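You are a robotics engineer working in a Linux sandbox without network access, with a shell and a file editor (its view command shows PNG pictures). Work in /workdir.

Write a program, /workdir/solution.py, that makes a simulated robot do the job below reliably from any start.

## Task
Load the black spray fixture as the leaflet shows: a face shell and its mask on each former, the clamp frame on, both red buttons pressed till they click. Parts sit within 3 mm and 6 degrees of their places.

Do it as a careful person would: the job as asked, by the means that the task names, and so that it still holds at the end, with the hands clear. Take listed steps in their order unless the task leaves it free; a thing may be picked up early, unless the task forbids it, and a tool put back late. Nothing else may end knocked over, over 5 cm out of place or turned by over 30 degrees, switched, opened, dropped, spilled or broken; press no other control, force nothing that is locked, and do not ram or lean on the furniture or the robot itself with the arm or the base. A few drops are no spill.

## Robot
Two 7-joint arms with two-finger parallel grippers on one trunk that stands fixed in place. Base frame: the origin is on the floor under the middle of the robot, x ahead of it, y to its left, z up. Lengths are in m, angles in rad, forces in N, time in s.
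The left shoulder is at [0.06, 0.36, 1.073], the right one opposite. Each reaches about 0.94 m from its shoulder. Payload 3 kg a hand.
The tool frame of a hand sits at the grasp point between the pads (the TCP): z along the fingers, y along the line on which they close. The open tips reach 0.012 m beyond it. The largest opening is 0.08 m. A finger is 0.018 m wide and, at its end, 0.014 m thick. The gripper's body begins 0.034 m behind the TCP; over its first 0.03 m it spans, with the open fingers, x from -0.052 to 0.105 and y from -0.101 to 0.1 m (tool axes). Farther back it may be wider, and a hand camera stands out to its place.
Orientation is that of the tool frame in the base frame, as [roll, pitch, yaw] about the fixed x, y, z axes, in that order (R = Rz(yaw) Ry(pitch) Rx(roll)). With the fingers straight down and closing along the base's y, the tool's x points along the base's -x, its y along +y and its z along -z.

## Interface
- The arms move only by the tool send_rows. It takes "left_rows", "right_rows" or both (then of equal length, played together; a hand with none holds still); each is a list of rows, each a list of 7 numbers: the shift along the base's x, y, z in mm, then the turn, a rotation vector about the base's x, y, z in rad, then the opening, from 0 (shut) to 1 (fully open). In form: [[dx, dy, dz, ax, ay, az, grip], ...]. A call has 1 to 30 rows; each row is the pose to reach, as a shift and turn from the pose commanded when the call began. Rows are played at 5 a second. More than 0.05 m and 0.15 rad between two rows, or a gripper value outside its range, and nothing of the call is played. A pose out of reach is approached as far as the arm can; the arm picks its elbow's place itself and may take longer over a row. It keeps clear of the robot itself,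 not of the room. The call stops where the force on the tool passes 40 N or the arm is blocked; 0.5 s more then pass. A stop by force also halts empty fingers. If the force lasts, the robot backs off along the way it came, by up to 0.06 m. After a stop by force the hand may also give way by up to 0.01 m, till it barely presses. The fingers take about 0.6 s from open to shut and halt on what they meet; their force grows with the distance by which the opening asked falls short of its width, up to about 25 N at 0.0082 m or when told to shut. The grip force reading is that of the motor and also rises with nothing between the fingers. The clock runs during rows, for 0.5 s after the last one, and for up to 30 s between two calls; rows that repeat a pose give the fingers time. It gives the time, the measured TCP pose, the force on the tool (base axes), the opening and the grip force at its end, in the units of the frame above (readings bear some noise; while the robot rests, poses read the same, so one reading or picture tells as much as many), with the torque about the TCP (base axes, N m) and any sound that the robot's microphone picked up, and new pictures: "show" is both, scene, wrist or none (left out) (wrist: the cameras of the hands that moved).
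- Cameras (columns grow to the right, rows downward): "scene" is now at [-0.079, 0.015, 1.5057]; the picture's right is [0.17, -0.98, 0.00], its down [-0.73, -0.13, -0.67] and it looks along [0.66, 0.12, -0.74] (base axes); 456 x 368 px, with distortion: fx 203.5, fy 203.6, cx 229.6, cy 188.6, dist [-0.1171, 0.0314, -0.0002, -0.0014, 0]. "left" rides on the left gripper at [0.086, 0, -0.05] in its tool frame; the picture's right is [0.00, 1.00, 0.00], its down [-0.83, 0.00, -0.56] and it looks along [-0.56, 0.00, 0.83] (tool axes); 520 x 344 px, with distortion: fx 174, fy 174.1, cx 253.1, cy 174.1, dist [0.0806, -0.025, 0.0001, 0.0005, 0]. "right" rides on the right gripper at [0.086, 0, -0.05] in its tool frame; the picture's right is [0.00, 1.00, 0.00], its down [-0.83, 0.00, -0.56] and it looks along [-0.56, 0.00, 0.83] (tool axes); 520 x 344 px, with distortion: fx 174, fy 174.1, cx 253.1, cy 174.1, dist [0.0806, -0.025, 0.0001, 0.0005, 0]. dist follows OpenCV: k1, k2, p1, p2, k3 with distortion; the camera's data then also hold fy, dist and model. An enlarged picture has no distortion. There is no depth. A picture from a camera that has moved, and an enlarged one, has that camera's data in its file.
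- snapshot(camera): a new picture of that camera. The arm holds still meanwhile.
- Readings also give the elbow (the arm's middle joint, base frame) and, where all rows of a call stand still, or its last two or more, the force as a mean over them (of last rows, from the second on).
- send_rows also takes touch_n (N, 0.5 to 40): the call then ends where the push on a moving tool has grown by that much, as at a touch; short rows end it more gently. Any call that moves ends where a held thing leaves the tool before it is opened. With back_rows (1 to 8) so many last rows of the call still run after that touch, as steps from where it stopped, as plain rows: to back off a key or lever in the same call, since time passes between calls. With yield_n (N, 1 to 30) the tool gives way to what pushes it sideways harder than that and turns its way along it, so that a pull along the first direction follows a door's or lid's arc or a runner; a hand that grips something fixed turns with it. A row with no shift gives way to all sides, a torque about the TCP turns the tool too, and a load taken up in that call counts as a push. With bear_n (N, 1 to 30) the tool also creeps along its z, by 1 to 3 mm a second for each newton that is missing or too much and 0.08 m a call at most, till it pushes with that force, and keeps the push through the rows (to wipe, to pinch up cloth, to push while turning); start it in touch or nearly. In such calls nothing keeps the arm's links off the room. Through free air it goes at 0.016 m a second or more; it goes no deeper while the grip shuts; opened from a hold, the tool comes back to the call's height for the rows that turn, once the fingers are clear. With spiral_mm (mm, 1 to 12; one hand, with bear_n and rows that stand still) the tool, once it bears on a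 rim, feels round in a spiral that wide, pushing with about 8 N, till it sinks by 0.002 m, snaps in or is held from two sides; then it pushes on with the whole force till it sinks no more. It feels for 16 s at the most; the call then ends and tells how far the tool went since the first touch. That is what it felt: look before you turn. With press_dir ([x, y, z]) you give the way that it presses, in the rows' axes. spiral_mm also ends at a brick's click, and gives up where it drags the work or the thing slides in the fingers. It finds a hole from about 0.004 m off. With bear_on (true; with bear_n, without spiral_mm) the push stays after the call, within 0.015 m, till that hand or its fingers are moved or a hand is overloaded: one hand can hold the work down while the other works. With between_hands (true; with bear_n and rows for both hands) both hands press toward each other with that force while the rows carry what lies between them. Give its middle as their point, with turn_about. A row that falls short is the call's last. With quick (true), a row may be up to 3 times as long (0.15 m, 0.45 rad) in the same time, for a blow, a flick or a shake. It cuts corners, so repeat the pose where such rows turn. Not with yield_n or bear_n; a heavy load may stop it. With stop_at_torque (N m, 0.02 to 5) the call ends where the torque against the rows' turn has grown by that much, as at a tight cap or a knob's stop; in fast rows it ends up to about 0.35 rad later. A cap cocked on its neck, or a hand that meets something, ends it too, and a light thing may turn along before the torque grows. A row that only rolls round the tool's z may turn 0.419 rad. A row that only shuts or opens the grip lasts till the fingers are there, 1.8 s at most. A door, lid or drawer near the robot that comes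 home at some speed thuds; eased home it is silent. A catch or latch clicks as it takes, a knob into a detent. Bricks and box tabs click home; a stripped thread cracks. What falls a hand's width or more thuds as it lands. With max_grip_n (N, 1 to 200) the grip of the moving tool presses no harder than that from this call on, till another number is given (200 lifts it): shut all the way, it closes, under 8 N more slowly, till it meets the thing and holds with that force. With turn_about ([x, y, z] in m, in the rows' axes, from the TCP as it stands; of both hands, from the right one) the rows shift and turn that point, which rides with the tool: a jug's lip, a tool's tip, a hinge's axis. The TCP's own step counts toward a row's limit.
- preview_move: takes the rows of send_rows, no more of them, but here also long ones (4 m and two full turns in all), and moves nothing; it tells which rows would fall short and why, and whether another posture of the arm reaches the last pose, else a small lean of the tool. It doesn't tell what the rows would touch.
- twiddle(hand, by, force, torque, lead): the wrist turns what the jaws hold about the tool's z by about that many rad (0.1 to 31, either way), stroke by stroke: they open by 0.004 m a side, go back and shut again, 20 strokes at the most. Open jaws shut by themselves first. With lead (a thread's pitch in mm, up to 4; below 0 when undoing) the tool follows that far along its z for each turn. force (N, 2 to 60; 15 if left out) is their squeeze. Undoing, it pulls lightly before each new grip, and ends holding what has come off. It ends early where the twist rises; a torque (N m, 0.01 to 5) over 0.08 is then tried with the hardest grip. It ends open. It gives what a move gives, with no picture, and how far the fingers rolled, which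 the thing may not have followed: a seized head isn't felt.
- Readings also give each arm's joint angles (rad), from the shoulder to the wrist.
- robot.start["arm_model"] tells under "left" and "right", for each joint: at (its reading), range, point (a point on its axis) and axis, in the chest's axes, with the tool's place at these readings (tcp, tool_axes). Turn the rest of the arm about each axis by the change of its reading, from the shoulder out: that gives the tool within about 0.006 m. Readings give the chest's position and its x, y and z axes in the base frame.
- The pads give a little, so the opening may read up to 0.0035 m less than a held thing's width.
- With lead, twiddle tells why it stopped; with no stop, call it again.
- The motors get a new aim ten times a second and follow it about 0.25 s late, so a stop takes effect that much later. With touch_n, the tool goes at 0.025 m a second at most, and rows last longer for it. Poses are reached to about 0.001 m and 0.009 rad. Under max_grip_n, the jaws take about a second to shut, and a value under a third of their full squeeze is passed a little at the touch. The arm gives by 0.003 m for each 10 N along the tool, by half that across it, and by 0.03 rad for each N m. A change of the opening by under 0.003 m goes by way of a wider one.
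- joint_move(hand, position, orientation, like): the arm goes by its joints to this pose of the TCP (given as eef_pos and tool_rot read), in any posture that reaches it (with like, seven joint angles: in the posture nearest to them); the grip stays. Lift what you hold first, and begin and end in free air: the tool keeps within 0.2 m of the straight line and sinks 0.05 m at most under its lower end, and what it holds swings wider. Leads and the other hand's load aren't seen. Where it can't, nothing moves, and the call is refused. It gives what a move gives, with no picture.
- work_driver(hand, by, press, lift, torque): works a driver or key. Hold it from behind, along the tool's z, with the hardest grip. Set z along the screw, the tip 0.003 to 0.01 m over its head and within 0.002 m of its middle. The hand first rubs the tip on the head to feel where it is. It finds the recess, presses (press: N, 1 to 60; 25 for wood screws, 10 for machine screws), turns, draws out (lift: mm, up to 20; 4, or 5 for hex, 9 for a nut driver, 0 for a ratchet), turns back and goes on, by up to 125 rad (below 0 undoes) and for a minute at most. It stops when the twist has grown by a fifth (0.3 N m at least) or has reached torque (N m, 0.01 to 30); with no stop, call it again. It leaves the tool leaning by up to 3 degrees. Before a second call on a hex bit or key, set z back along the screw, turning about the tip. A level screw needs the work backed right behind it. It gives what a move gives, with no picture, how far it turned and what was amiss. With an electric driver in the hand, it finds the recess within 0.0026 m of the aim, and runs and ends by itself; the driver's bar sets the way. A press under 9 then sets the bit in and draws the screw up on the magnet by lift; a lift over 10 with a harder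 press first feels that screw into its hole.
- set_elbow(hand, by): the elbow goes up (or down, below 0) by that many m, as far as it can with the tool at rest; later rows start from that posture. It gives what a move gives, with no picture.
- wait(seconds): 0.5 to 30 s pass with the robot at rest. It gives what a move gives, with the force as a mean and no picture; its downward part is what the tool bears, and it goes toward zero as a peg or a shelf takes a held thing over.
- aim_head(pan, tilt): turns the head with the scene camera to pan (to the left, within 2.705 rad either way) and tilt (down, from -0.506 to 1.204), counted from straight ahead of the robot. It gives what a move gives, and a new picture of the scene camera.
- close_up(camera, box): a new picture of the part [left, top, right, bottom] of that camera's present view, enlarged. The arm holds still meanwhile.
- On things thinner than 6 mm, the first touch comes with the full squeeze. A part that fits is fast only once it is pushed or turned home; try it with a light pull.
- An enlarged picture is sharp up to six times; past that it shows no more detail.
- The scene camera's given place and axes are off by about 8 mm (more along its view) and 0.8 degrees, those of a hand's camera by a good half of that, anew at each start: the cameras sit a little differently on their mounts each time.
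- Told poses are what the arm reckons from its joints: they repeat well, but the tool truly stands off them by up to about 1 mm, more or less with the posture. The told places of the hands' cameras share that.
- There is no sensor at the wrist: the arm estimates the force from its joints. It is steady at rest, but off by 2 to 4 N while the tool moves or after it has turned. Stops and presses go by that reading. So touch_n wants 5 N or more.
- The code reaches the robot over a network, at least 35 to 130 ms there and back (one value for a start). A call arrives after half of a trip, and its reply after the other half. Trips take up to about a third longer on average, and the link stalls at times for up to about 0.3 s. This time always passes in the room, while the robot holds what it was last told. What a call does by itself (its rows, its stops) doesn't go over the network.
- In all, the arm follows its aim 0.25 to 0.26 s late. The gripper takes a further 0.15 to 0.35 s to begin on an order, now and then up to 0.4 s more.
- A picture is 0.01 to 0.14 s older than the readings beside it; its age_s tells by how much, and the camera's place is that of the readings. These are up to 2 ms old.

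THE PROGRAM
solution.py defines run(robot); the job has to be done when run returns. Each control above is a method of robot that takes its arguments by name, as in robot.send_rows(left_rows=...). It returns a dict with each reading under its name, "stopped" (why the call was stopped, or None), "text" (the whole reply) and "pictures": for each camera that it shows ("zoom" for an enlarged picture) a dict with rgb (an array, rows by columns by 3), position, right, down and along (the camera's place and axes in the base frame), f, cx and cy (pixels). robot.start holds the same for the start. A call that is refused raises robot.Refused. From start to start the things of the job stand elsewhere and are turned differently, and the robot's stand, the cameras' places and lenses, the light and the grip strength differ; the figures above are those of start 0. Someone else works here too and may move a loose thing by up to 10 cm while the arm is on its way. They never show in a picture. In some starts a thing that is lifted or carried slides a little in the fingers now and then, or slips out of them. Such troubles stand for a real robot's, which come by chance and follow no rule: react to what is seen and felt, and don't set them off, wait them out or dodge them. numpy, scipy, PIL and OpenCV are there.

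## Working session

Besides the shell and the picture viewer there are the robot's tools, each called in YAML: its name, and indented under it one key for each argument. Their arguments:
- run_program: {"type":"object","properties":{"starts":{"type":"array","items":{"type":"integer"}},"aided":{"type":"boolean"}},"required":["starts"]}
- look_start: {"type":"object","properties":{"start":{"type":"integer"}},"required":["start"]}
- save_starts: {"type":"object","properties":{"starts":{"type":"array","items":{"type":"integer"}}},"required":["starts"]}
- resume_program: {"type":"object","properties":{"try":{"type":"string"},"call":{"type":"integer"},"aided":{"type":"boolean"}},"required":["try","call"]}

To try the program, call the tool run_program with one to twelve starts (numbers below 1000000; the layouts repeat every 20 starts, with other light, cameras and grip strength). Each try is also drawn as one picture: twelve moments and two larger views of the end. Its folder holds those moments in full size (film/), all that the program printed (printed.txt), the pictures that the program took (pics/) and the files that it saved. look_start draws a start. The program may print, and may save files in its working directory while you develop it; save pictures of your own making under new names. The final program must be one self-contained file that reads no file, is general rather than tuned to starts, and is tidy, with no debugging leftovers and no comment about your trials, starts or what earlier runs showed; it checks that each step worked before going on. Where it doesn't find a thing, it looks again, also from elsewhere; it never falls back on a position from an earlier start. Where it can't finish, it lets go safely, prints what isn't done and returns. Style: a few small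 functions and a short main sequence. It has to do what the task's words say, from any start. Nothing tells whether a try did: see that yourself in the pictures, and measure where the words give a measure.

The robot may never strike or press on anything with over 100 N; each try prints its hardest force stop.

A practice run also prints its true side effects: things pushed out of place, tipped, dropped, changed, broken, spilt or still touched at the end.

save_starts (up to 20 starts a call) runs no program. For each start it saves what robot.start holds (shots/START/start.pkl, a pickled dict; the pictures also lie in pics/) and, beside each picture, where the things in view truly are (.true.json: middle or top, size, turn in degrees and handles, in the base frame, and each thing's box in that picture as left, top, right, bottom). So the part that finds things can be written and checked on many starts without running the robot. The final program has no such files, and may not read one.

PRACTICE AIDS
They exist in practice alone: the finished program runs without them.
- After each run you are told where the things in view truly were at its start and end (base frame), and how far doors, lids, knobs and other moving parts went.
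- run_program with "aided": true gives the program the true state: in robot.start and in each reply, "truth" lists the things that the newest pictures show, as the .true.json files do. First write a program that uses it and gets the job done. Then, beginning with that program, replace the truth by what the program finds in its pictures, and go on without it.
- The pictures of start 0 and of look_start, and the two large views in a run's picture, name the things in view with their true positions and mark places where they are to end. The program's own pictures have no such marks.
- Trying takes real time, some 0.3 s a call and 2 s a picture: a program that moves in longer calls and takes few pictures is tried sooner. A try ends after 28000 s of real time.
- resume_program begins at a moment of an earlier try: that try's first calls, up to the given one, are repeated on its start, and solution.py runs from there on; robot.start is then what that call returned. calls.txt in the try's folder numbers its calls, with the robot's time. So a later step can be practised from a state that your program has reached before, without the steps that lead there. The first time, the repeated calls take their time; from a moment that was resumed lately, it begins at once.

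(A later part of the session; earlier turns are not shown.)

View /workdir/dev/a.png

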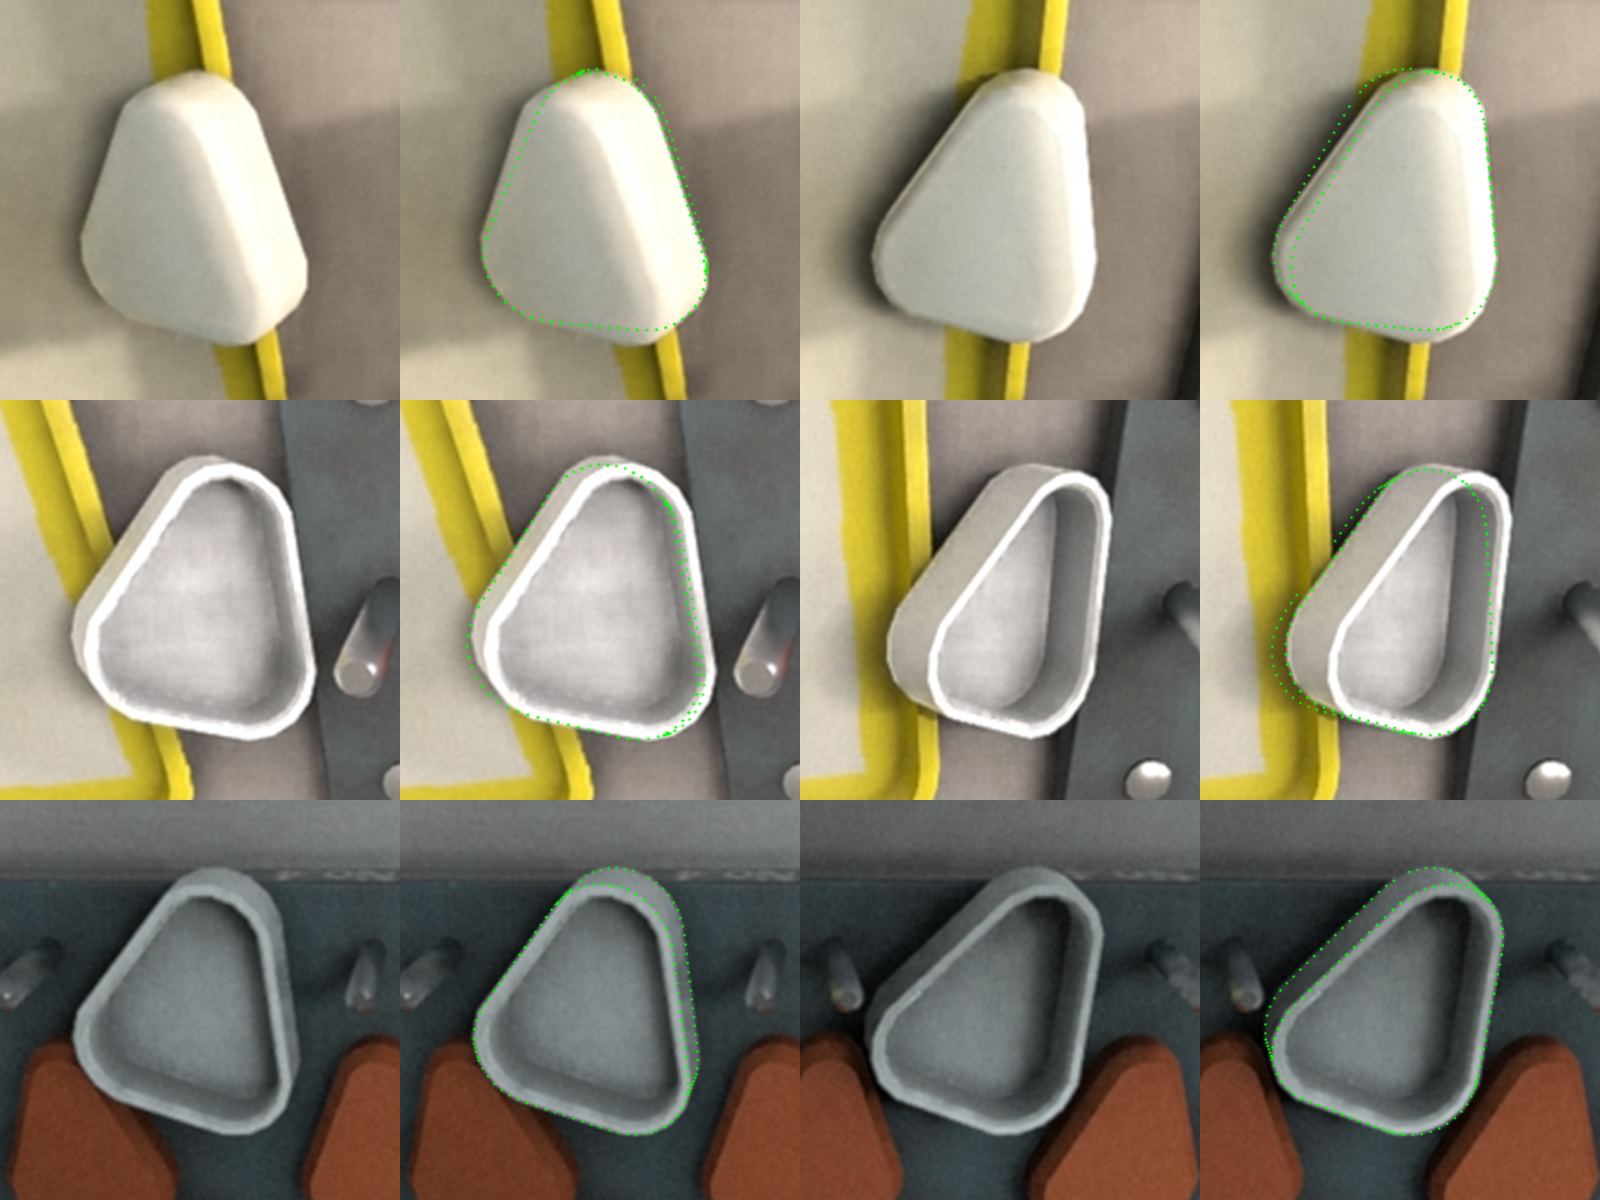

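```bash
cd /workdir/dev; wc -l src/*.py; cat src/a_shapes.py src/b_vision.py
```

```text
  291 src/a_shapes.py
  178 src/b_vision.py
   95 src/c_arm.py
  169 src/d_bench.py
  169 src/e_parts.py
  215 src/f_handle.py
  110 src/g_job.py
 1227 total
"""Load the spray fixture: face shells, masks, clamp frame and the two red buttons.

Things are found by fitting the edges of their shapes to pictures. A held part and the
fixture are measured in the same picture, so camera and arm errors cancel when it is seated.

Frames: z is up in all of them. The fixture's origin is the middle of its plate's top, with x
toward the formers' brows and y along the row. A seated part has the fixture's axes and its
origin at its foot. A hand's origin is the TCP, with y along the jaws and the camera at -x.
"""
from dataclasses import dataclass, replace
from functools import lru_cache, partial
from itertools import groupby, product

import cv2
import numpy as np
from numpy.linalg import inv, norm
from scipy.ndimage import gaussian_filter1d, maximum_filter
from scipy.spatial import ConvexHull
from scipy.spatial.transform import Rotation

MM = 0.001


class Trouble(Exception):
    """A step did not work."""


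# ---------------------------------------------------------------- poses

def pose(place=(0, 0, 0), yaw=0.0, tilt=(0, 0)):
    T = np.eye(4)
    T[:3, :3] = (Rotation.from_rotvec([*tilt, 0]) * Rotation.from_rotvec([0, 0, yaw])).as_matrix()
    T[:3, 3] = place
    return T


def nudge(v):
    """The pose for a shift v[:3] and a rotation vector v[3:]."""
    T = pose(v[:3])
    T[:3, :3] = Rotation.from_rotvec(v[3:6]).as_matrix()
    return T


def raised(T, height):
    return pose((0, 0, height)) @ T


def backed(T, distance):
    return T @ pose((0, 0, distance))


def apply(T, points):
    return np.asarray(points) @ T[:3, :3].T + T[:3, 3]


def unit(v):
    return v / (norm(v, axis=-1, keepdims=True) + 1e-12)


def wrap(angle):
    return (angle + np.pi) % (2 * np.pi) - np.pi


def yaw_of(T):
    return np.arctan2(T[1, 0] - T[0, 1], T[0, 0] + T[1, 1])


def tilt_of(T):
    return Rotation.from_matrix((T @ pose(yaw=-yaw_of(T)))[:3, :3]).as_rotvec()[:2]


def apart(A, B):
    return norm(A[:2, 3] - B[:2, 3])


# ---------------------------------------------------------------- shapes (drawn in mm)

def circle(r, x=0, y=0):
    a = np.linspace(0, 2 * np.pi, 24, endpoint=False)
    return np.c_[x + r * np.cos(a), y + r * np.sin(a)]


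def rect(xs, ys):
    (x0, x1), (y0, y1) = sorted(xs), sorted(ys)
    return np.array([[x0, y0], [x1, y0], [x1, y1], [x0, y1]], float)


def face(r, y=0):
    """The outline of formers and shells: a triangle with corners of radius r."""
    side = np.pi / 2 + CHEEK
    corners = ((11.5, 9.7, 0, side), (-13.5, 0, side, 2 * np.pi - side), (11.5, -9.7, -side, 0))
    return np.array([(cx + r * np.cos(a), y + cy + r * np.sin(a))
                     for cx, cy, a0, a1 in corners for a in np.linspace(a0, a1, 7)])


def loft(*layers):
    """A convex solid through outlines at rising heights; a single layer is a drawn line."""
    return np.array([np.c_[outline, np.full(len(outline), z)] for outline, z in layers]) * MM


def prism(outline, z0, z1):
    return loft((outline, z0), (outline, z1))


def peg(r, x, y, height, chamfer, rise):
    return loft((circle(r, x, y), 0), (circle(r, x, y), height - rise), (circle(r - chamfer, x, y), height))


class Shape:
    """Convex solids and lines drawn on them, with sample points along all their edges."""

    def __init__(self, solids, lines=(), step=2 * MM):
        edges = []
        for number, S in enumerate([*solids, *lines]):
            after, up = np.roll(S, -1, 1), np.broadcast_to([0, 0, 1.0], S[:1].shape)
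            side = unit(np.cross(after[:-1] - S[:-1] + after[1:] - S[1:], S[1:] - S[:-1]))
            faces = np.concatenate([-up, side, up])
            for group in ((S, after, faces[:-1], faces[1:]), (S[:-1], S[1:], side, np.roll(side, 1, 1))):
                edges.append(np.insert(np.concatenate(group, 2).reshape(-1, 12), 12, number, 1))
        edges = np.vstack(edges)
        length = norm(edges[:, 3:6] - edges[:, :3], axis=1)
        count = np.ceil(length / step).astype(int).clip(1)
        along = np.concatenate([(np.arange(n) + 0.5) / n for n in count])[:, None]
        a, b, self.face1, self.face2, owner = np.split(np.repeat(edges, count, 0), [3, 6, 9, 12], 1)
        self.points, self.tangent, self.owner = a + along * (b - a), unit(b - a), owner[:, 0]
        self.weight = np.repeat(length / count, count) * np.where(self.owner < len(solids), 1, 3)
        self.sharp = (self.face1 * self.face2).sum(1) < 0.86
        self.corners = np.vstack([S.reshape(-1, 3) for S in solids])
        self.middle = (self.corners.min(0) + self.corners.max(0)) / 2
        self.half, self.radius = self.corners[:, :2].max(0), norm(self.corners[:, :2], axis=1).max()
        middles = np.array([S.mean((0, 1)) for S in (*solids, *lines)])[self.owner.astype(int)]
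        self.inside = (0.6 * self.points + 0.4 * middles)[self.owner < len(solids)]
        self.hulls = [np.unique(ConvexHull(S.reshape(-1, 3)).equations.round(6), axis=0) for S in solids]

    def hides(self, eye, points, owner=-1):
        """Which points lie behind one of the solids (other than their owner), seen from the eye."""
        hidden = np.zeros(len(points), bool)
        for number, H in enumerate(self.hulls):
            start, end = (p @ H[:, :3].T + H[:, 3] + 0.1 * MM for p in (eye, points))
            cross = start / (start - end + 1e-15)
            enter = np.where(start > end, cross, 0).max(1).clip(0)
            leave = np.where(start <= end, cross, 1).min(1).clip(None, 1)
            hidden |= (enter < leave) & (owner != number)
        return hidden

    def seen(self, eye):
        """The samples on creases and on the silhouette that the eye sees."""
        front1, front2 = ((f * (eye - self.points)).sum(1) > 0 for f in (self.face1, self.face2))
        i = np.flatnonzero((front1 != front2) | (front1 & self.sharp))
        return i[~self.hides(eye, self.points[i], self.owner[i])]

    def moved(self, A, B):
        """The longest way that a corner goes from pose A to pose B."""
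        return norm(apply(A, self.corners) - apply(B, self.corners), axis=1).max()

    def gap(self, points):
        """How far the nearest of these points is outside the solids, at least."""
        beyond = np.maximum(points - self.corners.max(0), self.corners.min(0) - points).max(1)
        near = points[beyond < 30 * MM]
        return min((near @ H[:, :3].T + H[:, 3]).max(1).min() for H in self.hulls) if len(near) else beyond.min()


CHEEK = np.arctan2(9.7, 25)            # slant of a shell's sides
FORMERS = (102, 34, -34, -102)         # y of the formers, from the left
POSTS = (152, -152)
BOTH = (1, -1)

FIXTURE = Shape(
    [prism(rect((-54.8, 54.8), (-169.6, 169.6)), -12, 0)]
    + [loft((face(9.5, y), 0), (face(9.5, y), 6.4), (face(7, y), 10.2)) for y in FORMERS]
    + [peg(r, x, y, 30, 1.2, 2.5) for y in FORMERS for r, x in ((4.1, 41), (2.7, -41))]
    + [peg(4, 0, y, 45, 1.3, 1.7) for y in POSTS])
BOOTH = Shape(       # the fume booth's near side, with its controls
    [prism(rect((0, 428), (0, 90)), 0, 310)],
    [np.array([[(x, *point) for point in circle(r, y, z)]]) * MM
     for x, r, y, z in ((-16, 15, 43, 235), (-16, 15, 49, 148), (-16, 10, 43, 70))], step=6 * MM)
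LEAFLET = Shape(
    [loft((rect((0, 193), (-210, 210)), 0), (rect((144, 147), (-210, 210)), 265))],
    [np.array([[(0.48 * v - 1, y, 0.88 * v) for v, y in rect(vs, (y0, y0 + 100))]]) * MM
     for vs in ((6, 139), (139, 271)) for y0 in (-200, -100, 0, 100)], step=8 * MM)


@lru_cache(None)
def hand_shape(opening_mm):
    """Fingers, gripper body, camera and wrist."""
    half, solids = opening_mm / 2, []
    for s in BOTH:
        tip, knee, root = (rect((-w, w), (s * (half + a), s * (half + b)))
                           for w, a, b in ((9, 0, 14.5), (10, 8, 15), (10.5, 12, 26.5)))
        solids += [prism(tip, -12, 7), loft((knee, 7), (root, 26)), prism(root, 26, 36)]
    solids += [loft((rect((-20, 20), (-101, 101)), 34), (rect((-32, 32), (-103, 103)), 125)),
               prism(rect((27, 52), (-17, 17)), 44, 90), prism(circle(52), 125, 300)]
    return Shape(solids, step=1.5 * MM)


CAMERA_BOX = Shape([prism(rect((-107, -68), (-16, 16)), 34, 75)], step=4 * MM)


def hand_points(opening):
    return np.vstack([hand_shape(round(opening / MM)).points, CAMERA_BOX.points])


def mask_shape(holes):
    solids = [prism(rect((-33.9, 33.9), (-26.1, 26.1)), 13.6, 14.8)]
    solids += [loft(*((rect((-30, 30), (s * 24.8, s * y)), z) for y, z in ((26.3, 2.5), (26.3, 13.7), (25.8, 14.65))))
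               for s in BOTH]
    solids += [prism(circle(8, s * 41), 0, 22) for s in BOTH]
    bores = [loft((circle(r, x), z)) for r, x in ((4.3, 41), (2.9, -41)) for z in (0, 22)]
    return Shape(solids, bores + [loft((hole, z)) for hole in holes for z in (13.6, 14.8)])


def tray_shape(dx, dy):
    """The rim and the paper liner of a tray with these half sizes."""
    def wall(half, length, axes):
        return [loft(*((rect((s * (half - a), s * (half - b)), (8 - length, length - 8))[::axes, ::axes], z)
                       for a, b, z in ((7, 7.6, 2), (0, 5, 14)))) for s in BOTH]

    return Shape(wall(dx, dy, 1) + wall(dy, dx, -1), [loft((rect((16 - dx, dx - 16), (16 - dy, dy - 16)), 4))], 4 * MM)


SEATING, MOVING, FLIPPING = range(3)      # what a grasp is good for
LEANS = (0, -0.8, 0.8, np.pi)


@dataclass(eq=False)
class Grasp:
    pose: np.ndarray       # of the hand, in the part's frame
    width: float
    use: int
    flaw: float


def grasps(spots, z, waist, width, flaw=0.0, leans=LEANS):
    """Grasps at (x, y, yaw) with the TCP at height z, each both ways round and leaning about the waist's height."""
    return [Grasp(backed(pose(np.array([x, y, waist]) * MM, yaw + flip) @ pose(tilt=(0, lean)), (z - waist) * MM), width * MM,
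                  FLIPPING if lean == np.pi else MOVING if abs(lean) > 0.3 or flaw > 6 else SEATING, flaw + min(5 * abs(lean), 4))
            for x, y, yaw in spots for flip in (0, np.pi) for lean in leans]


@dataclass(eq=False)
class Kind:
    name: str
    count: int
    shape: Shape
    colour: tuple          # logarithms of red and of blue over green
    symmetry: int = 1      # turns about z that leave it the same
    lies_at: float = 0     # usual height of its foot over the bench when loose
    seat: float = 0        # height of its foot over the fixture's plate when seated
    stroke: float = 0      # way from meeting its pins, former or posts down to the seat
    grasps: tuple = ()


SQUARE, FLAT = np.pi / 2, (0, np.pi)
CHEEKS = [(6.4, -s * 2, s * CHEEK) for s in BOTH]
SHELL_SPANS = ((CHEEKS, 43, 0), ([(-1, 0, SQUARE)], 50, 0.5), ([(11.5, 0, 0)], 44, 3),
               ([(-1, s * 4.8, SQUARE + s * CHEEK) for s in BOTH], 51.5, 3))
SHELL = Kind(
    "face shell", 4,
    Shape([prism(face(12.4), 0, 13.2),
           loft((face(12.4), 13.2), (face(11.6), 15.3), (face(10.2), 16.5), (face(8), 17))], [loft((face(10.4), 0))]),
    colour=(0, 0), lies_at=4 * MM, stroke=10 * MM,
    grasps=[grasp for spots, width, flaw in SHELL_SPANS for z, shallow, leans in ((16, 0, LEANS), (23, 2, FLAT), (26.5, 7, [0]))
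            for grasp in grasps(spots, z, 8.5, width, flaw + shallow, leans)])
ENDS = [(0, s * 19.5, SQUARE) for s in BOTH]
BOSSES = [(s * 41, 0, k * np.pi / 8) for s in BOTH for k in range(8)]
EYE_MASK = Kind(
    "brass eye mask", 2, mask_shape([circle(5.9, 9, s * 9) for s in BOTH]),
    colour=(0.17, -0.85), lies_at=4 * MM, seat=4.3 * MM, stroke=25.7 * MM,
    grasps=grasps(ENDS, 19, 12.5, 68, 0, (*LEANS, -0.2, 0.2)) + grasps(ENDS, 23, 14, 68, 3, (0, -0.2, 0.2))
    + grasps([(0, 0, 0)], 17, 10, 52.6, 0.5) + grasps(BOSSES, 28, 12.5, 16, 4, FLAT) + grasps(BOSSES, 28.5, 19, 16, 4, (-0.3, 0.3)))
MOUTH_MASK = replace(EYE_MASK, name="steel mouth mask", shape=mask_shape([circle(8.5, -10)]), colour=(0, 0))
FRAME = Kind(
    "clamp frame", 1,
    Shape([prism(rect((s * 22.6, s * 31), (-139.7, 139.7)), 0, 14) for s in BOTH]
          + [prism(rect((-22.6, 22.6), (s * 132, s * 139.7)), 0, 14) for s in BOTH]
          + [prism(circle(13, 0, y), 0, 14) for y in POSTS],
          [loft((circle(4.35, 0, y), 14)) for y in POSTS]),
    colour=(-0.38, 0.33), symmetry=2, lies_at=12 * MM, seat=19 * MM, stroke=26 * MM,
    grasps=grasps([(0, 0, SQUARE)], 15, 7, 62, 0, [0]) + grasps([(s * 26.8, 0, SQUARE) for s in BOTH], 15, 7, 8.4, 1, [0])
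    + grasps([(0, s * 20, SQUARE) for s in BOTH], 19, 7, 62, 3, [0]))
BUTTON = Kind(
    "red button", 2, Shape([peg(12, 0, 0, 22, 3, 3)], [loft((circle(4.3), 0))]),
    colour=(1.2, 0.1), symmetry=16, seat=34.5 * MM, stroke=10.5 * MM,
    grasps=grasps([(0, 0, k * np.pi / 8) for k in range(8)], 18, 11, 24))
TRAYS = [Kind("tray", 1, tray_shape(*half), colour=(0.05, -1.15), symmetry=2) for half in ((130, 95), (95, 77.5))]
KINDS = (*TRAYS, SHELL, EYE_MASK, MOUTH_MASK, FRAME, BUTTON)

# What the leaflet shows, in its order: each part with the y of its place on the fixture.
STEPS = ([(SHELL, y) for y in FORMERS] + [(EYE_MASK, y) for y in FORMERS[:2]]
         + [(MOUTH_MASK, y) for y in FORMERS[2:]] + [(FRAME, 0)] + [(BUTTON, y) for y in POSTS])


# ---------------------------------------------------------------- seeing

WIDTHS = (2, 1.4, 1, 0.7, 0.5, 0.35, 0.25)


class View:
    """A picture with its camera's corrected pose, and the (shape, camera from shape) in the way."""

    def __init__(self, picture, correction=np.eye(4), blockers=()):
        self.rgb = picture["rgb"].astype(np.float32)
        self.size = np.array(self.rgb.shape[1::-1])
        self.f, self.centre = picture["f"], np.array([picture["cx"], picture["cy"]])
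        self.dist = picture.get("dist", (0, 0))[:2]
        self.told = pose(picture["position"])
        axes = np.array([picture[k] for k in ("right", "down", "along")]).T
        self.told[:3, :3] = Rotation.from_matrix(axes).as_matrix()
        self.pose, self.blockers = self.told @ correction, list(blockers)
        self.heed = np.ones((*self.rgb.shape[:2], 1), np.float32)

    def pixels(self, points):
        """Where points given in the camera's frame show."""
        xy = points[..., :2] / np.maximum(points[..., 2:], 1e-4)
        r2 = np.minimum((xy ** 2).sum(-1, keepdims=True), 3.5)
        return xy * (1 + self.dist[0] * r2 + self.dist[1] * r2 ** 2) * self.f + self.centre

    def project(self, shape, T, most, others=()):
        """Evenly spread visible edge samples of a shape at T (camera from shape): index, pixel, direction."""
        i = shape.seen(inv(T)[:3, 3])
        uv = self.pixels(apply(T, shape.points[i]))
        i = i[((uv > 3) & (uv < self.size - 4)).all(1)]
        run = np.cumsum(shape.weight[i])
        if len(i):
            i = i[np.searchsorted(run, np.linspace(0, run[-1], min(most, len(i)), endpoint=False))]
        for other, where in [*self.blockers, *((s, inv(self.pose) @ w) for s, w in others)]:
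            i = i[~other.hides(inv(where)[:3, 3], apply(inv(where) @ T, shape.points[i]))]
        uv = self.pixels(apply(T, shape.points[i]))
        return i, uv, unit(self.pixels(apply(T, shape.points[i] + 0.1 * MM * shape.tangent[i])) - uv)

    def ignore(self, things):
        """Pay no heed to the edges of known things."""
        for shape, T in things:
            T = inv(self.pose) @ T
            for uv in self.project(shape, T, 3000)[1]:
                cv2.circle(self.heed, tuple(uv.round().astype(int)), int(2.5 * MM * self.f / norm(T[:3, 3])) + 1, 0, -1)

    def compare(self, earlier):
        """Pay no heed to what is as it was in an earlier view, save for the things ignored there."""
        now, then = (np.log(cv2.GaussianBlur(view.rgb, (0, 0), 2) + 12) for view in (self, earlier))
        change = norm(now - then - np.median(now - then, (0, 1)), axis=2, keepdims=True)
        self.heed[(maximum_filter(change, 5) < 0.12) & (earlier.heed > 0)] = 0

    def colour(self, shape, T):
        """The logarithms of red and of blue over green where a shape stands."""
        uv = self.pixels(apply(inv(self.pose) @ T, shape.inside))
        uv = uv[((uv > 0) & (uv < self.size - 1)).all(1)]
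        if not len(uv):
            return np.inf
        red, green, blue = np.log(sample(self.rgb, uv[None])[0] + 6).T
        return np.median([red - green, blue - green], axis=1)


def sample(image, uv):
    flat = uv.reshape(len(uv), -1, 2).astype(np.float32)
    return cv2.remap(image, flat, None, cv2.INTER_LINEAR).reshape(*uv.shape[:-1], -1)


def doubled(direction):
    dx, dy = direction.T
    return np.c_[dx * dx - dy * dy, 2 * dx * dy]


@lru_cache(8)
def edge_field(view, blur):
    """Per pixel the edge's direction as (cos, sin) of twice its angle, of length 1 where it is clear."""
    smooth = cv2.GaussianBlur(view.rgb, (0, 0), blur)
    gx, gy = (cv2.Sobel(smooth, cv2.CV_32F, k, 1 - k) * blur / 8 for k in (1, 0))
    faint = (0.015 * (smooth.mean(2) + 12)) ** 2
    field = np.dstack([(gy * gy - gx * gx).sum(2), (-2 * gx * gy).sum(2)])
    return view.heed * field / ((gx * gx + gy * gy).sum(2) + faint)[..., None]


def search(view, shape, around, span, step, yaws, keep=1, tumble=np.eye(4)):
    """The poses within span (x, y) of a pose where the shape's edges best match an enlarged picture."""
    T, turns = inv(view.pose) @ around, [pose(yaw=yaw) @ tumble for yaw in yaws]
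    field = edge_field(view, max(0.8, 0.5 * step * view.f / T[2, 3]))
    grid = np.stack(np.meshgrid(*(np.arange(-s, s + step, step) for s in span), 0), -1)[:, :, 0]
    lens = np.array([[view.f, 0, view.centre[0]], [0, view.f, view.centre[1]], [0, 0, 1]])
    shifts = (lens @ T[:3, :3] @ grid.reshape(-1, 3).T).astype(np.float32)
    scores = np.zeros((len(yaws), shifts.shape[1]))
    for score, turn in zip(scores, turns):
        i, _, direction = view.project(shape, T @ turn, 90)
        if len(i) > 15:
            points = (lens @ apply(T @ turn, shape.points[i]).T).astype(np.float32)
            u, v, w = (np.add.outer(shift, point) for shift, point in zip(shifts, points))
            met = cv2.remap(field, u / w, v / w, cv2.INTER_NEAREST)
            score[:] = met.reshape(len(u), -1) @ doubled(direction).ravel().astype(np.float32) / len(i)
    best = scores.max(0).reshape(grid.shape[:2])
    peaks = np.flatnonzero(best == cv2.dilate(best, np.ones((9, 9))))
    peaks = peaks[np.argsort(-best.ravel()[peaks])][:keep]
    return [(best.flat[k], around @ pose(grid.reshape(-1, 3)[k]) @ turns[scores[:, k].argmax()]) for k in peaks]


def edges_across(view, uv, direction, reach):
    """Offsets (pixels) and strengths (0 to 1) of the edges met along each sample's normal."""
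    steps, normal = np.arange(-reach - 3, reach + 4), direction[:, ::-1] * [1, -1]
    grid = (uv[:, None, None] + steps[:, None, None] * normal[:, None, None]
            + np.arange(-3, 4, 1.5)[:, None] * direction[:, None, None])
    profile = sample(view.rgb, grid.clip(0, view.size - 1)).mean(2)
    slope = norm(gaussian_filter1d(profile, 0.9, 1, order=1), axis=2)
    before, here, after = slope[:, 2:-4], slope[:, 3:-3], slope[:, 4:-2]
    offset = steps[3:-3] + np.clip(0.5 * (before - after) / (before - 2 * here + after - 1e-9), -0.5, 0.5)
    contrast = here / (profile[:, 3:-3].mean(2) + 12)
    return offset, ((here > before) & (here >= after)) * contrast ** 2 / (contrast ** 2 + 0.025 ** 2)


def fit(shape, views, placed, sigma, widths=WIDTHS, others=()):
    """Find the x, within about sigma of 0, for which placed(x) (camera from shape, for each view)
    lays the shape on the pictures' edges. Edges count within the falling widths (mm).
    Also gives the share of the shape's edges that were found."""
    x, prior = np.zeros(len(sigma)), np.diag(np.array(sigma) ** -2.0)
    for width in np.array(widths) * MM:
        moved, rows = [placed(x + d) for d in 1e-5 * np.eye(len(x))], []
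        for k, (view, T) in enumerate(zip(views, placed(x))):
            i, uv, direction = view.project(shape, T, 600, others)
            if len(i) > 10:
                scale = apply(T, shape.points[i])[:, 2:] / view.f
                normal = direction[:, ::-1] * [1, -1] * scale
                slopes = [((view.pixels(apply(m[k], shape.points[i])) - uv) * normal).sum(1) / 1e-5 for m in moved]
                offset, strength = edges_across(view, uv, direction, int(np.clip(2.5 * width / scale.mean(), 4, 50)))
                rows.append((np.transpose(slopes), offset * scale, strength, np.maximum(width, 0.7 * scale)))
        if not rows:
            return x, 0.0
        dx = np.zeros(len(x))
        for _ in range(8):
            H, g, found = prior.copy(), -prior @ x, []
            for J, offset, strength, spread in rows:
                pull = strength * np.exp(-0.5 * ((offset - (J @ dx)[:, None]) / spread) ** 2)
                total = pull.sum(1)
                found.append(total / (total + 0.2))
                weighted = J.T * found[-1] / spread[:, 0] ** 2 * min(0.25, 12 / len(J))
                H, g = H + weighted @ J, g + weighted @ ((pull * offset).sum(1) / (total + 1e-9))
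            dx = np.linalg.solve(H, g)
        x = x + dx
    return x, np.concatenate(found).mean()


def locate(shape, views, guess, sigma, widths=WIDTHS, others=()):
    """Refine a pose; sigma is its doubt across and along z (m) and in tilt and yaw (rad)."""
    x, found = fit(shape, views, lambda x: [inv(v.pose) @ guess @ nudge(x) for v in views],
                   np.repeat(sigma, (2, 1, 2, 1)), widths, others)
    return guess @ nudge(x), found


def match(view, shape, T, others=(), blur=0.5 * MM):
    """How well the picture's edges run along those of the shape at T, up to 1."""
    T = inv(view.pose) @ T
    i, uv, direction = view.project(shape, T, 400, others)
    if len(i) < 15:
        return 0.0
    field = edge_field(view, max(1.0, round(2 * blur * view.f / T[2, 3]) / 2))
    return (sample(field, uv[None])[0] * doubled(direction)).sum(1).mean()


def zoom(robot, name, wide, points, correction, blockers=()):
    """An enlarged view of these points; wide is the camera's whole view as it stands."""
    uv = wide.pixels(apply(inv(wide.pose), points)).clip(0, wide.size)
    middle = (uv.min(0) + uv.max(0)) / 2
    half = np.clip(np.ptp(uv, axis=0) / 2 + 2, wide.size / 12, wide.size / 2)
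    middle = middle.clip(half, wide.size - half)
    box = [int(v) for v in (*(middle - half), *(middle + half))]
    return View(robot.close_up(camera=name, box=box)["pictures"]["zoom"], correction, blockers)


def patch(T, dx, dy, dz=25 * MM):
    """The corners of a box that stands on a pose."""
    return apply(T, [(s * dx, t * dy, z) for s in BOTH for t in BOTH for z in (0, dz)])
```

```bash
cd /workdir/dev; cat src/c_arm.py src/d_bench.py
```

```text
# ---------------------------------------------------------------- arms

FULL_OPENING = 0.08
WRIST_RISE, WRIST_SETBACK, ARM_REACH = 0.207, 0.088, 0.705


class Arm:
    """One arm, with its hand's measured pose (at), the opening asked of its jaws, and its camera."""

    def __init__(self, robot, side):
        self.robot, self.side = robot, side
        model = robot.start["arm_model"][side]
        self.shoulder = np.add(robot.start["chest position"], model["point"][0])
        self.roll_range = np.sort(np.multiply(model["range"][6], np.sign(model["axis"][6][2])))
        self.opening, self.clicks = FULL_OPENING, 0
        self.read(robot.start)
        self.wide = View(robot.start["pictures"][side])
        self.mount, self.correction = inv(self.at) @ self.wide.told, np.eye(4)

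    def read(self, reply):
        self.at = pose(reply[self.side + "_eef_pos"])
        self.at[:3, :3] = Rotation.from_euler("xyz", reply[self.side + "_tool_rot"]).as_matrix() * [-1, 1, -1]
        self.width, self.force = reply[self.side + "_gripper_width"], np.array(reply[self.side + "_ft_force"])
        self.reply = reply
        self.clicks += any(sound in reply["text"] for sound in ("click", "snap")) - ("pop" in reply["text"])

    def roll(self, T):
        """The bearing of a pose from the shoulder, and the wrist's roll that it needs."""
        dx, dy, _ = T[:3, 3] - self.shoulder
        bearing, middle = np.arctan2(dy, dx), self.roll_range.mean()
        return bearing, middle + wrap(yaw_of(T) - bearing - middle)

    def roll_margin(self, T):
        return np.ptp(self.roll_range) / 2 - abs(self.roll(T)[1] - self.roll_range.mean())

    def stretch(self, T):
        """The distance from the shoulder to the wrist."""
        dx, dy, dz = apply(T, (0, 0, WRIST_RISE)) - self.shoulder
        return np.hypot(np.hypot(dx, dy) - WRIST_SETBACK, dz)

    def reaches(self, T):
        return 0.24 < self.stretch(T) < ARM_REACH and self.roll_margin(T) > -0.25 and T[2, 2] > 0.6

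    def path(self, start, goals, step):
        """Poses at most a step apart that lead through the goals, turning the way the wrist can."""
        stops = [np.r_[T[:3, 3], sum(self.roll(T)), tilt_of(T)] for T in (start, *goals)]
        poses = []
        for a, b in zip(stops, stops[1:]):
            count = int(max(norm((b - a)[:3]) / step, norm((b - a)[3:]) / 0.13)) + 1
            poses += [pose(v[:3], v[3], v[4:]) for v in np.linspace(a, b, count + 1)[1:]]
        return poses

    def send(self, poses, **options):
        """Play the poses as rows; tells whether the hand got to the last one."""
        rows = [[*((T - self.at)[:3, 3] / MM), *Rotation.from_matrix(T[:3, :3] @ self.at[:3, :3].T).as_rotvec(),
                 self.opening / FULL_OPENING] for T in poses]
        self.read(self.robot.send_rows(**{self.side + "_rows": np.array(rows).tolist()}, **options))
        return not self.reply["stopped"] and norm((self.at - poses[-1])[:3, 3]) < 10 * MM

    def move(self, *goals, step=0.035, **options):
        """Go through the goals; False if the move was stopped or keeps falling short."""
        poses = self.path(self.at, goals, step)
        for first in range(0, len(poses), 22):
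            leg = poses[first:first + 22]
            if not self.send(leg, **options):
                if self.reply["stopped"] or not self.send(self.path(self.at, leg[-1:], step)[:22], **options):
                    return False
        return True

    def go(self, *goals, **options):
        if not self.move(*goals, **options):
            raise Trouble(f"the {self.side} arm was stopped ({self.reply['stopped']})")

    def settle(self, goal, radius):
        """Go to a nearby pose, taking up what the joints fall short by at this radius round the hand."""
        for _ in range(5):
            self.go(goal, step=4 * MM, touch_n=12)
            miss = inv(self.at) @ goal
            if norm(miss[:2, 3]) + abs(yaw_of(miss)) * radius < 0.9 * MM:
                return

    def jaws(self, opening):
        self.opening = min(opening, FULL_OPENING)
        self.move(self.at)

    def raise_elbow(self):
        self.read(self.robot.set_elbow(hand=self.side, by=0.2))

    def look(self, points):
        """An enlarged view of these points from the hand's camera."""
        self.wide.pose = self.at @ self.mount @ self.correction
        fingers = (hand_shape(round(self.width / MM)), inv(self.mount @ self.correction))
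        return zoom(self.robot, self.side, self.wide, points, self.correction, [fingers])


# ---------------------------------------------------------------- the bench

FIRST_LOOK = pose((0.57, 0.05, 0.762))     # the middle of the arms' common reach, at bench height
CRUISE = FIRST_LOOK[2, 3] + 0.085          # a height of the TCP that clears the loaded fixture


@dataclass(eq=False)
class Part:
    kind: Kind
    pose: np.ndarray
    seated: bool = False


class Bench:
    """The robot and what it knows of the things before it."""

    def __init__(self, robot):
        self.robot = robot
        self.arms = [Arm(robot, "left"), Arm(robot, "right")]
        self.head, self.head_correction = None, np.eye(4)
        self.fixture, self.furniture, self.parts, self.first = None, [], [], []
        self.hold = None       # the latest that a hand went for

    def on_bench(self, x, y, height=0.0, yaw=0.0):
        """A pose beside the fixture, at a height over the bench."""
        return self.fixture @ pose((x, y, height - 12 * MM), yaw)

    def floor(self, T):
        """The height of what lies under a pose: a tray's floor, the mat before the fixture, or the bench."""
        x, y, _ = apply(inv(self.fixture), T[:3, 3])
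        in_tray = any((abs(inv(p.pose) @ T)[:2, 3] < p.kind.shape.half).all() for p in self.parts if p.kind in TRAYS)
        return self.on_bench(0, 0, 4 * MM if in_tray else 3 * MM if x < -0.07 and y > -0.19 else 0)[2, 3]

    def places(self, kind, y):
        """The poses in which a part is seated at this y."""
        return [self.fixture @ pose((0, y * MM, kind.seat), 2 * np.pi * k / kind.symmetry) for k in range(kind.symmetry)]

    def sits(self, part, y):
        return any(part.kind.shape.moved(T, part.pose) < 3.5 * MM for T in self.places(part.kind, y))

    def to_do(self):
        return [(kind, y) for kind, y in STEPS if not any(p.seated and p.kind is kind and self.sits(p, y) for p in self.parts)]

    def loose(self, kind):
        return [p for p in self.parts if p.kind is kind and not p.seated]

    def lacks(self, kind):
        return sum(p.kind is kind for p in self.parts) < kind.count

    def things(self, but=None):
        return [(FIXTURE, self.fixture)] + [(p.kind.shape, p.pose) for p in self.parts if p is not but]

    def seated(self, but=None):
        return [(p.kind.shape, p.pose) for p in self.parts if p.seated and p is not but]

    def overlook(self, points):
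        """An enlarged view of these points from the head."""
        self.head.pose = self.head.told @ self.head_correction
        return zoom(self.robot, "scene", self.head, points, self.head_correction)


def clearance(hand, opening, things):
    points = apply(hand, hand_points(opening))
    return min((shape.gap(apply(inv(T), points)) for shape, T in things), default=1.0)


def rest_pose(arm):
    return pose(arm.shoulder + (0.27, np.sign(arm.shoulder[1]) * 0.12, 0.05))


def route(bench, arm, goal, height=0.0):
    """The stops on a way to a pose that crosses at no less than this height, clear of booth and leaflet."""
    start, end = (raised(T, max(0, height - T[2, 3])) for T in (arm.at, goal))
    hub = np.array([*(arm.shoulder[:2] * (1, 0.5) + (0.42, 0)), min(start[2, 3], end[2, 3])])
    turned = [[], [pose(end[:3, 3], yaw_of(start))], [pose(start[:3, 3], yaw_of(end))],
              [pose(hub, yaw_of(start)), pose(hub, yaw_of(end))]]

    def room(via):
        poses = arm.path(start, [*via, end], 0.04)
        if not all(map(arm.reaches, poses[:-1])):
            return -1.0
        return min(20 * MM, *(clearance(T, FULL_OPENING, bench.furniture) for T in poses))

    return start, *max(turned, key=room), end, goal


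def travel(bench, arm, goal):
    """Take the empty hand to a pose, over everything on the bench; beside furniture with the elbow up."""
    if goal[2, 3] < CRUISE + 0.05 and clearance(goal, FULL_OPENING, bench.furniture) < 0.07:
        arm.go(*route(bench, arm, raised(goal, 0.1), CRUISE))
        arm.raise_elbow()
        arm.go(goal, step=0.02)
    else:
        arm.go(*route(bench, arm, goal, CRUISE))


def is_parked(arm):
    return norm((arm.at - rest_pose(arm))[:3, 3]) < 0.02


def park(bench, *arms):
    for arm in arms:
        if not is_parked(arm):
            travel(bench, arm, pose((0.42, np.sign(arm.shoulder[1]) * 0.27, 1.02)))
            arm.go(rest_pose(arm), step=0.045)
            arm.raise_elbow()


def find_fixture(bench):
    """Turn the head to the bench and find the fixture roughly."""
    for pan, tilt in ((0.1, 0.83), (0.3, 0.7), (-0.1, 0.95)):
        bench.head = View(bench.robot.aim_head(pan=pan, tilt=tilt)["pictures"]["scene"])
        view = bench.overlook(patch(FIRST_LOOK, 0.25, 0.4))
        guesses = search(view, FIXTURE, FIRST_LOOK, (0.2, 0.25), 4 * MM, np.radians(np.arange(-16, 17, 2)), 3)
        fits = [locate(FIXTURE, [view], T, (0.01, 0.02, 0.02, 0.03), (5, 4, 3, 2, 1.5, 1)) for _, T in guesses]
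        T, found = max(fits, key=lambda f: f[1])
        if found > 0.55:
            ray = T[:3, 3] - view.pose[:3, 3]
            bench.fixture = pose(T[:3, 3] + ray * (FIRST_LOOK - T)[2, 3] / ray[2], yaw_of(T))
            return
    raise Trouble("the fixture was not found")


def find_furniture(bench):
    """Find the fume booth and the leaflet, which the hands have to keep clear of."""
    bench.furniture = []
    for shape, around, span, turn in ((BOOTH, bench.on_bench(-0.05, 0.5), (0.15, 0.15), 0),
                                      (LEAFLET, bench.on_bench(0.26, -0.08), (0.14, 0.22), 24)):
        view = bench.overlook(np.vstack([apply(around, shape.corners + c) for c in patch(np.eye(4), *span, 0)]))
        guesses = search(view, shape, around, span, 5 * MM, np.radians(np.arange(-turn, turn + 1, 2)), 3)
        score = partial(match, view, shape, blur=2 * MM)
        T = max((locate(shape, [view], T, (0.01, 0.001, 0.002, 0.002 + turn / 800), (6, 4, 3, 2))[0] for _, T in guesses), key=score)
        if score(T) < 0.3:
            raise Trouble("the booth or the leaflet was not found")
        bench.furniture.append((shape, T))


def calibrate(bench):
    """View the fixture from several sides to find its pose and how each camera sits on its mount."""
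    views, cameras = [], []
    for number, arm in enumerate(bench.arms):
        side = np.sign(arm.shoulder[1])
        for y, yaw, pitch, roll in ((-0.03, 0, 0, 0), (0.05, 1.2, 0, 0), (0.12, 0, 0.4, 0),
                                    (0.05, 0, 0, 0.35), (0.05, -1.2, 0, 0)):
            middle = bench.fixture @ pose((0, y * side, 0))
            travel(bench, arm, middle @ pose((-0.02, 0, 0), yaw * side, (roll * side, pitch)) @ pose((0, 0, 0.135)))
            views.append(arm.look(patch(middle, 0.07, 0.13)))
            cameras.append(number)
            if len(views) == 1:
                yaws = np.radians(np.arange(-4, 5))
                bench.fixture = search(views[0], FIXTURE, bench.fixture, (0.04, 0.04), 2 * MM, yaws)[0][1]
        park(bench, arm)
    guess, mount = bench.fixture, [5 * MM] * 3 + [0.01] * 3

    def placed(x):
        return [inv(v.told @ nudge(x[6 + 6 * k:])) @ guess @ nudge(x) for v, k in zip(views, cameras)]

    x, found = fit(FIXTURE, views, placed, [0.01] * 3 + [1e-4, 1e-4, 0.02] + 2 * mount,
                   (7, 6, 5, 4, 3, 2, 1.5, 1, 0.7, 0.5, 0.4))
    if found < 0.55:
        raise Trouble("the hand cameras do not show the fixture")
    bench.fixture = guess @ nudge(x)
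    for number, arm in enumerate(bench.arms):
        arm.correction = nudge(x[6 + 6 * number:])
    view = bench.overlook(patch(bench.fixture, 0.1, 0.21))
    rough = search(view, FIXTURE, bench.fixture, (0.05, 0.05), 3 * MM, np.radians(np.arange(-3, 4)))[0][1]
    seen, _ = locate(FIXTURE, [view], rough, (0.01, 0.02, 0.02, 0.02), (4, 3, 2, 1.5, 1, 0.7, 0.5))
    bench.head_correction = inv(view.told) @ bench.fixture @ inv(seen) @ view.pose
```

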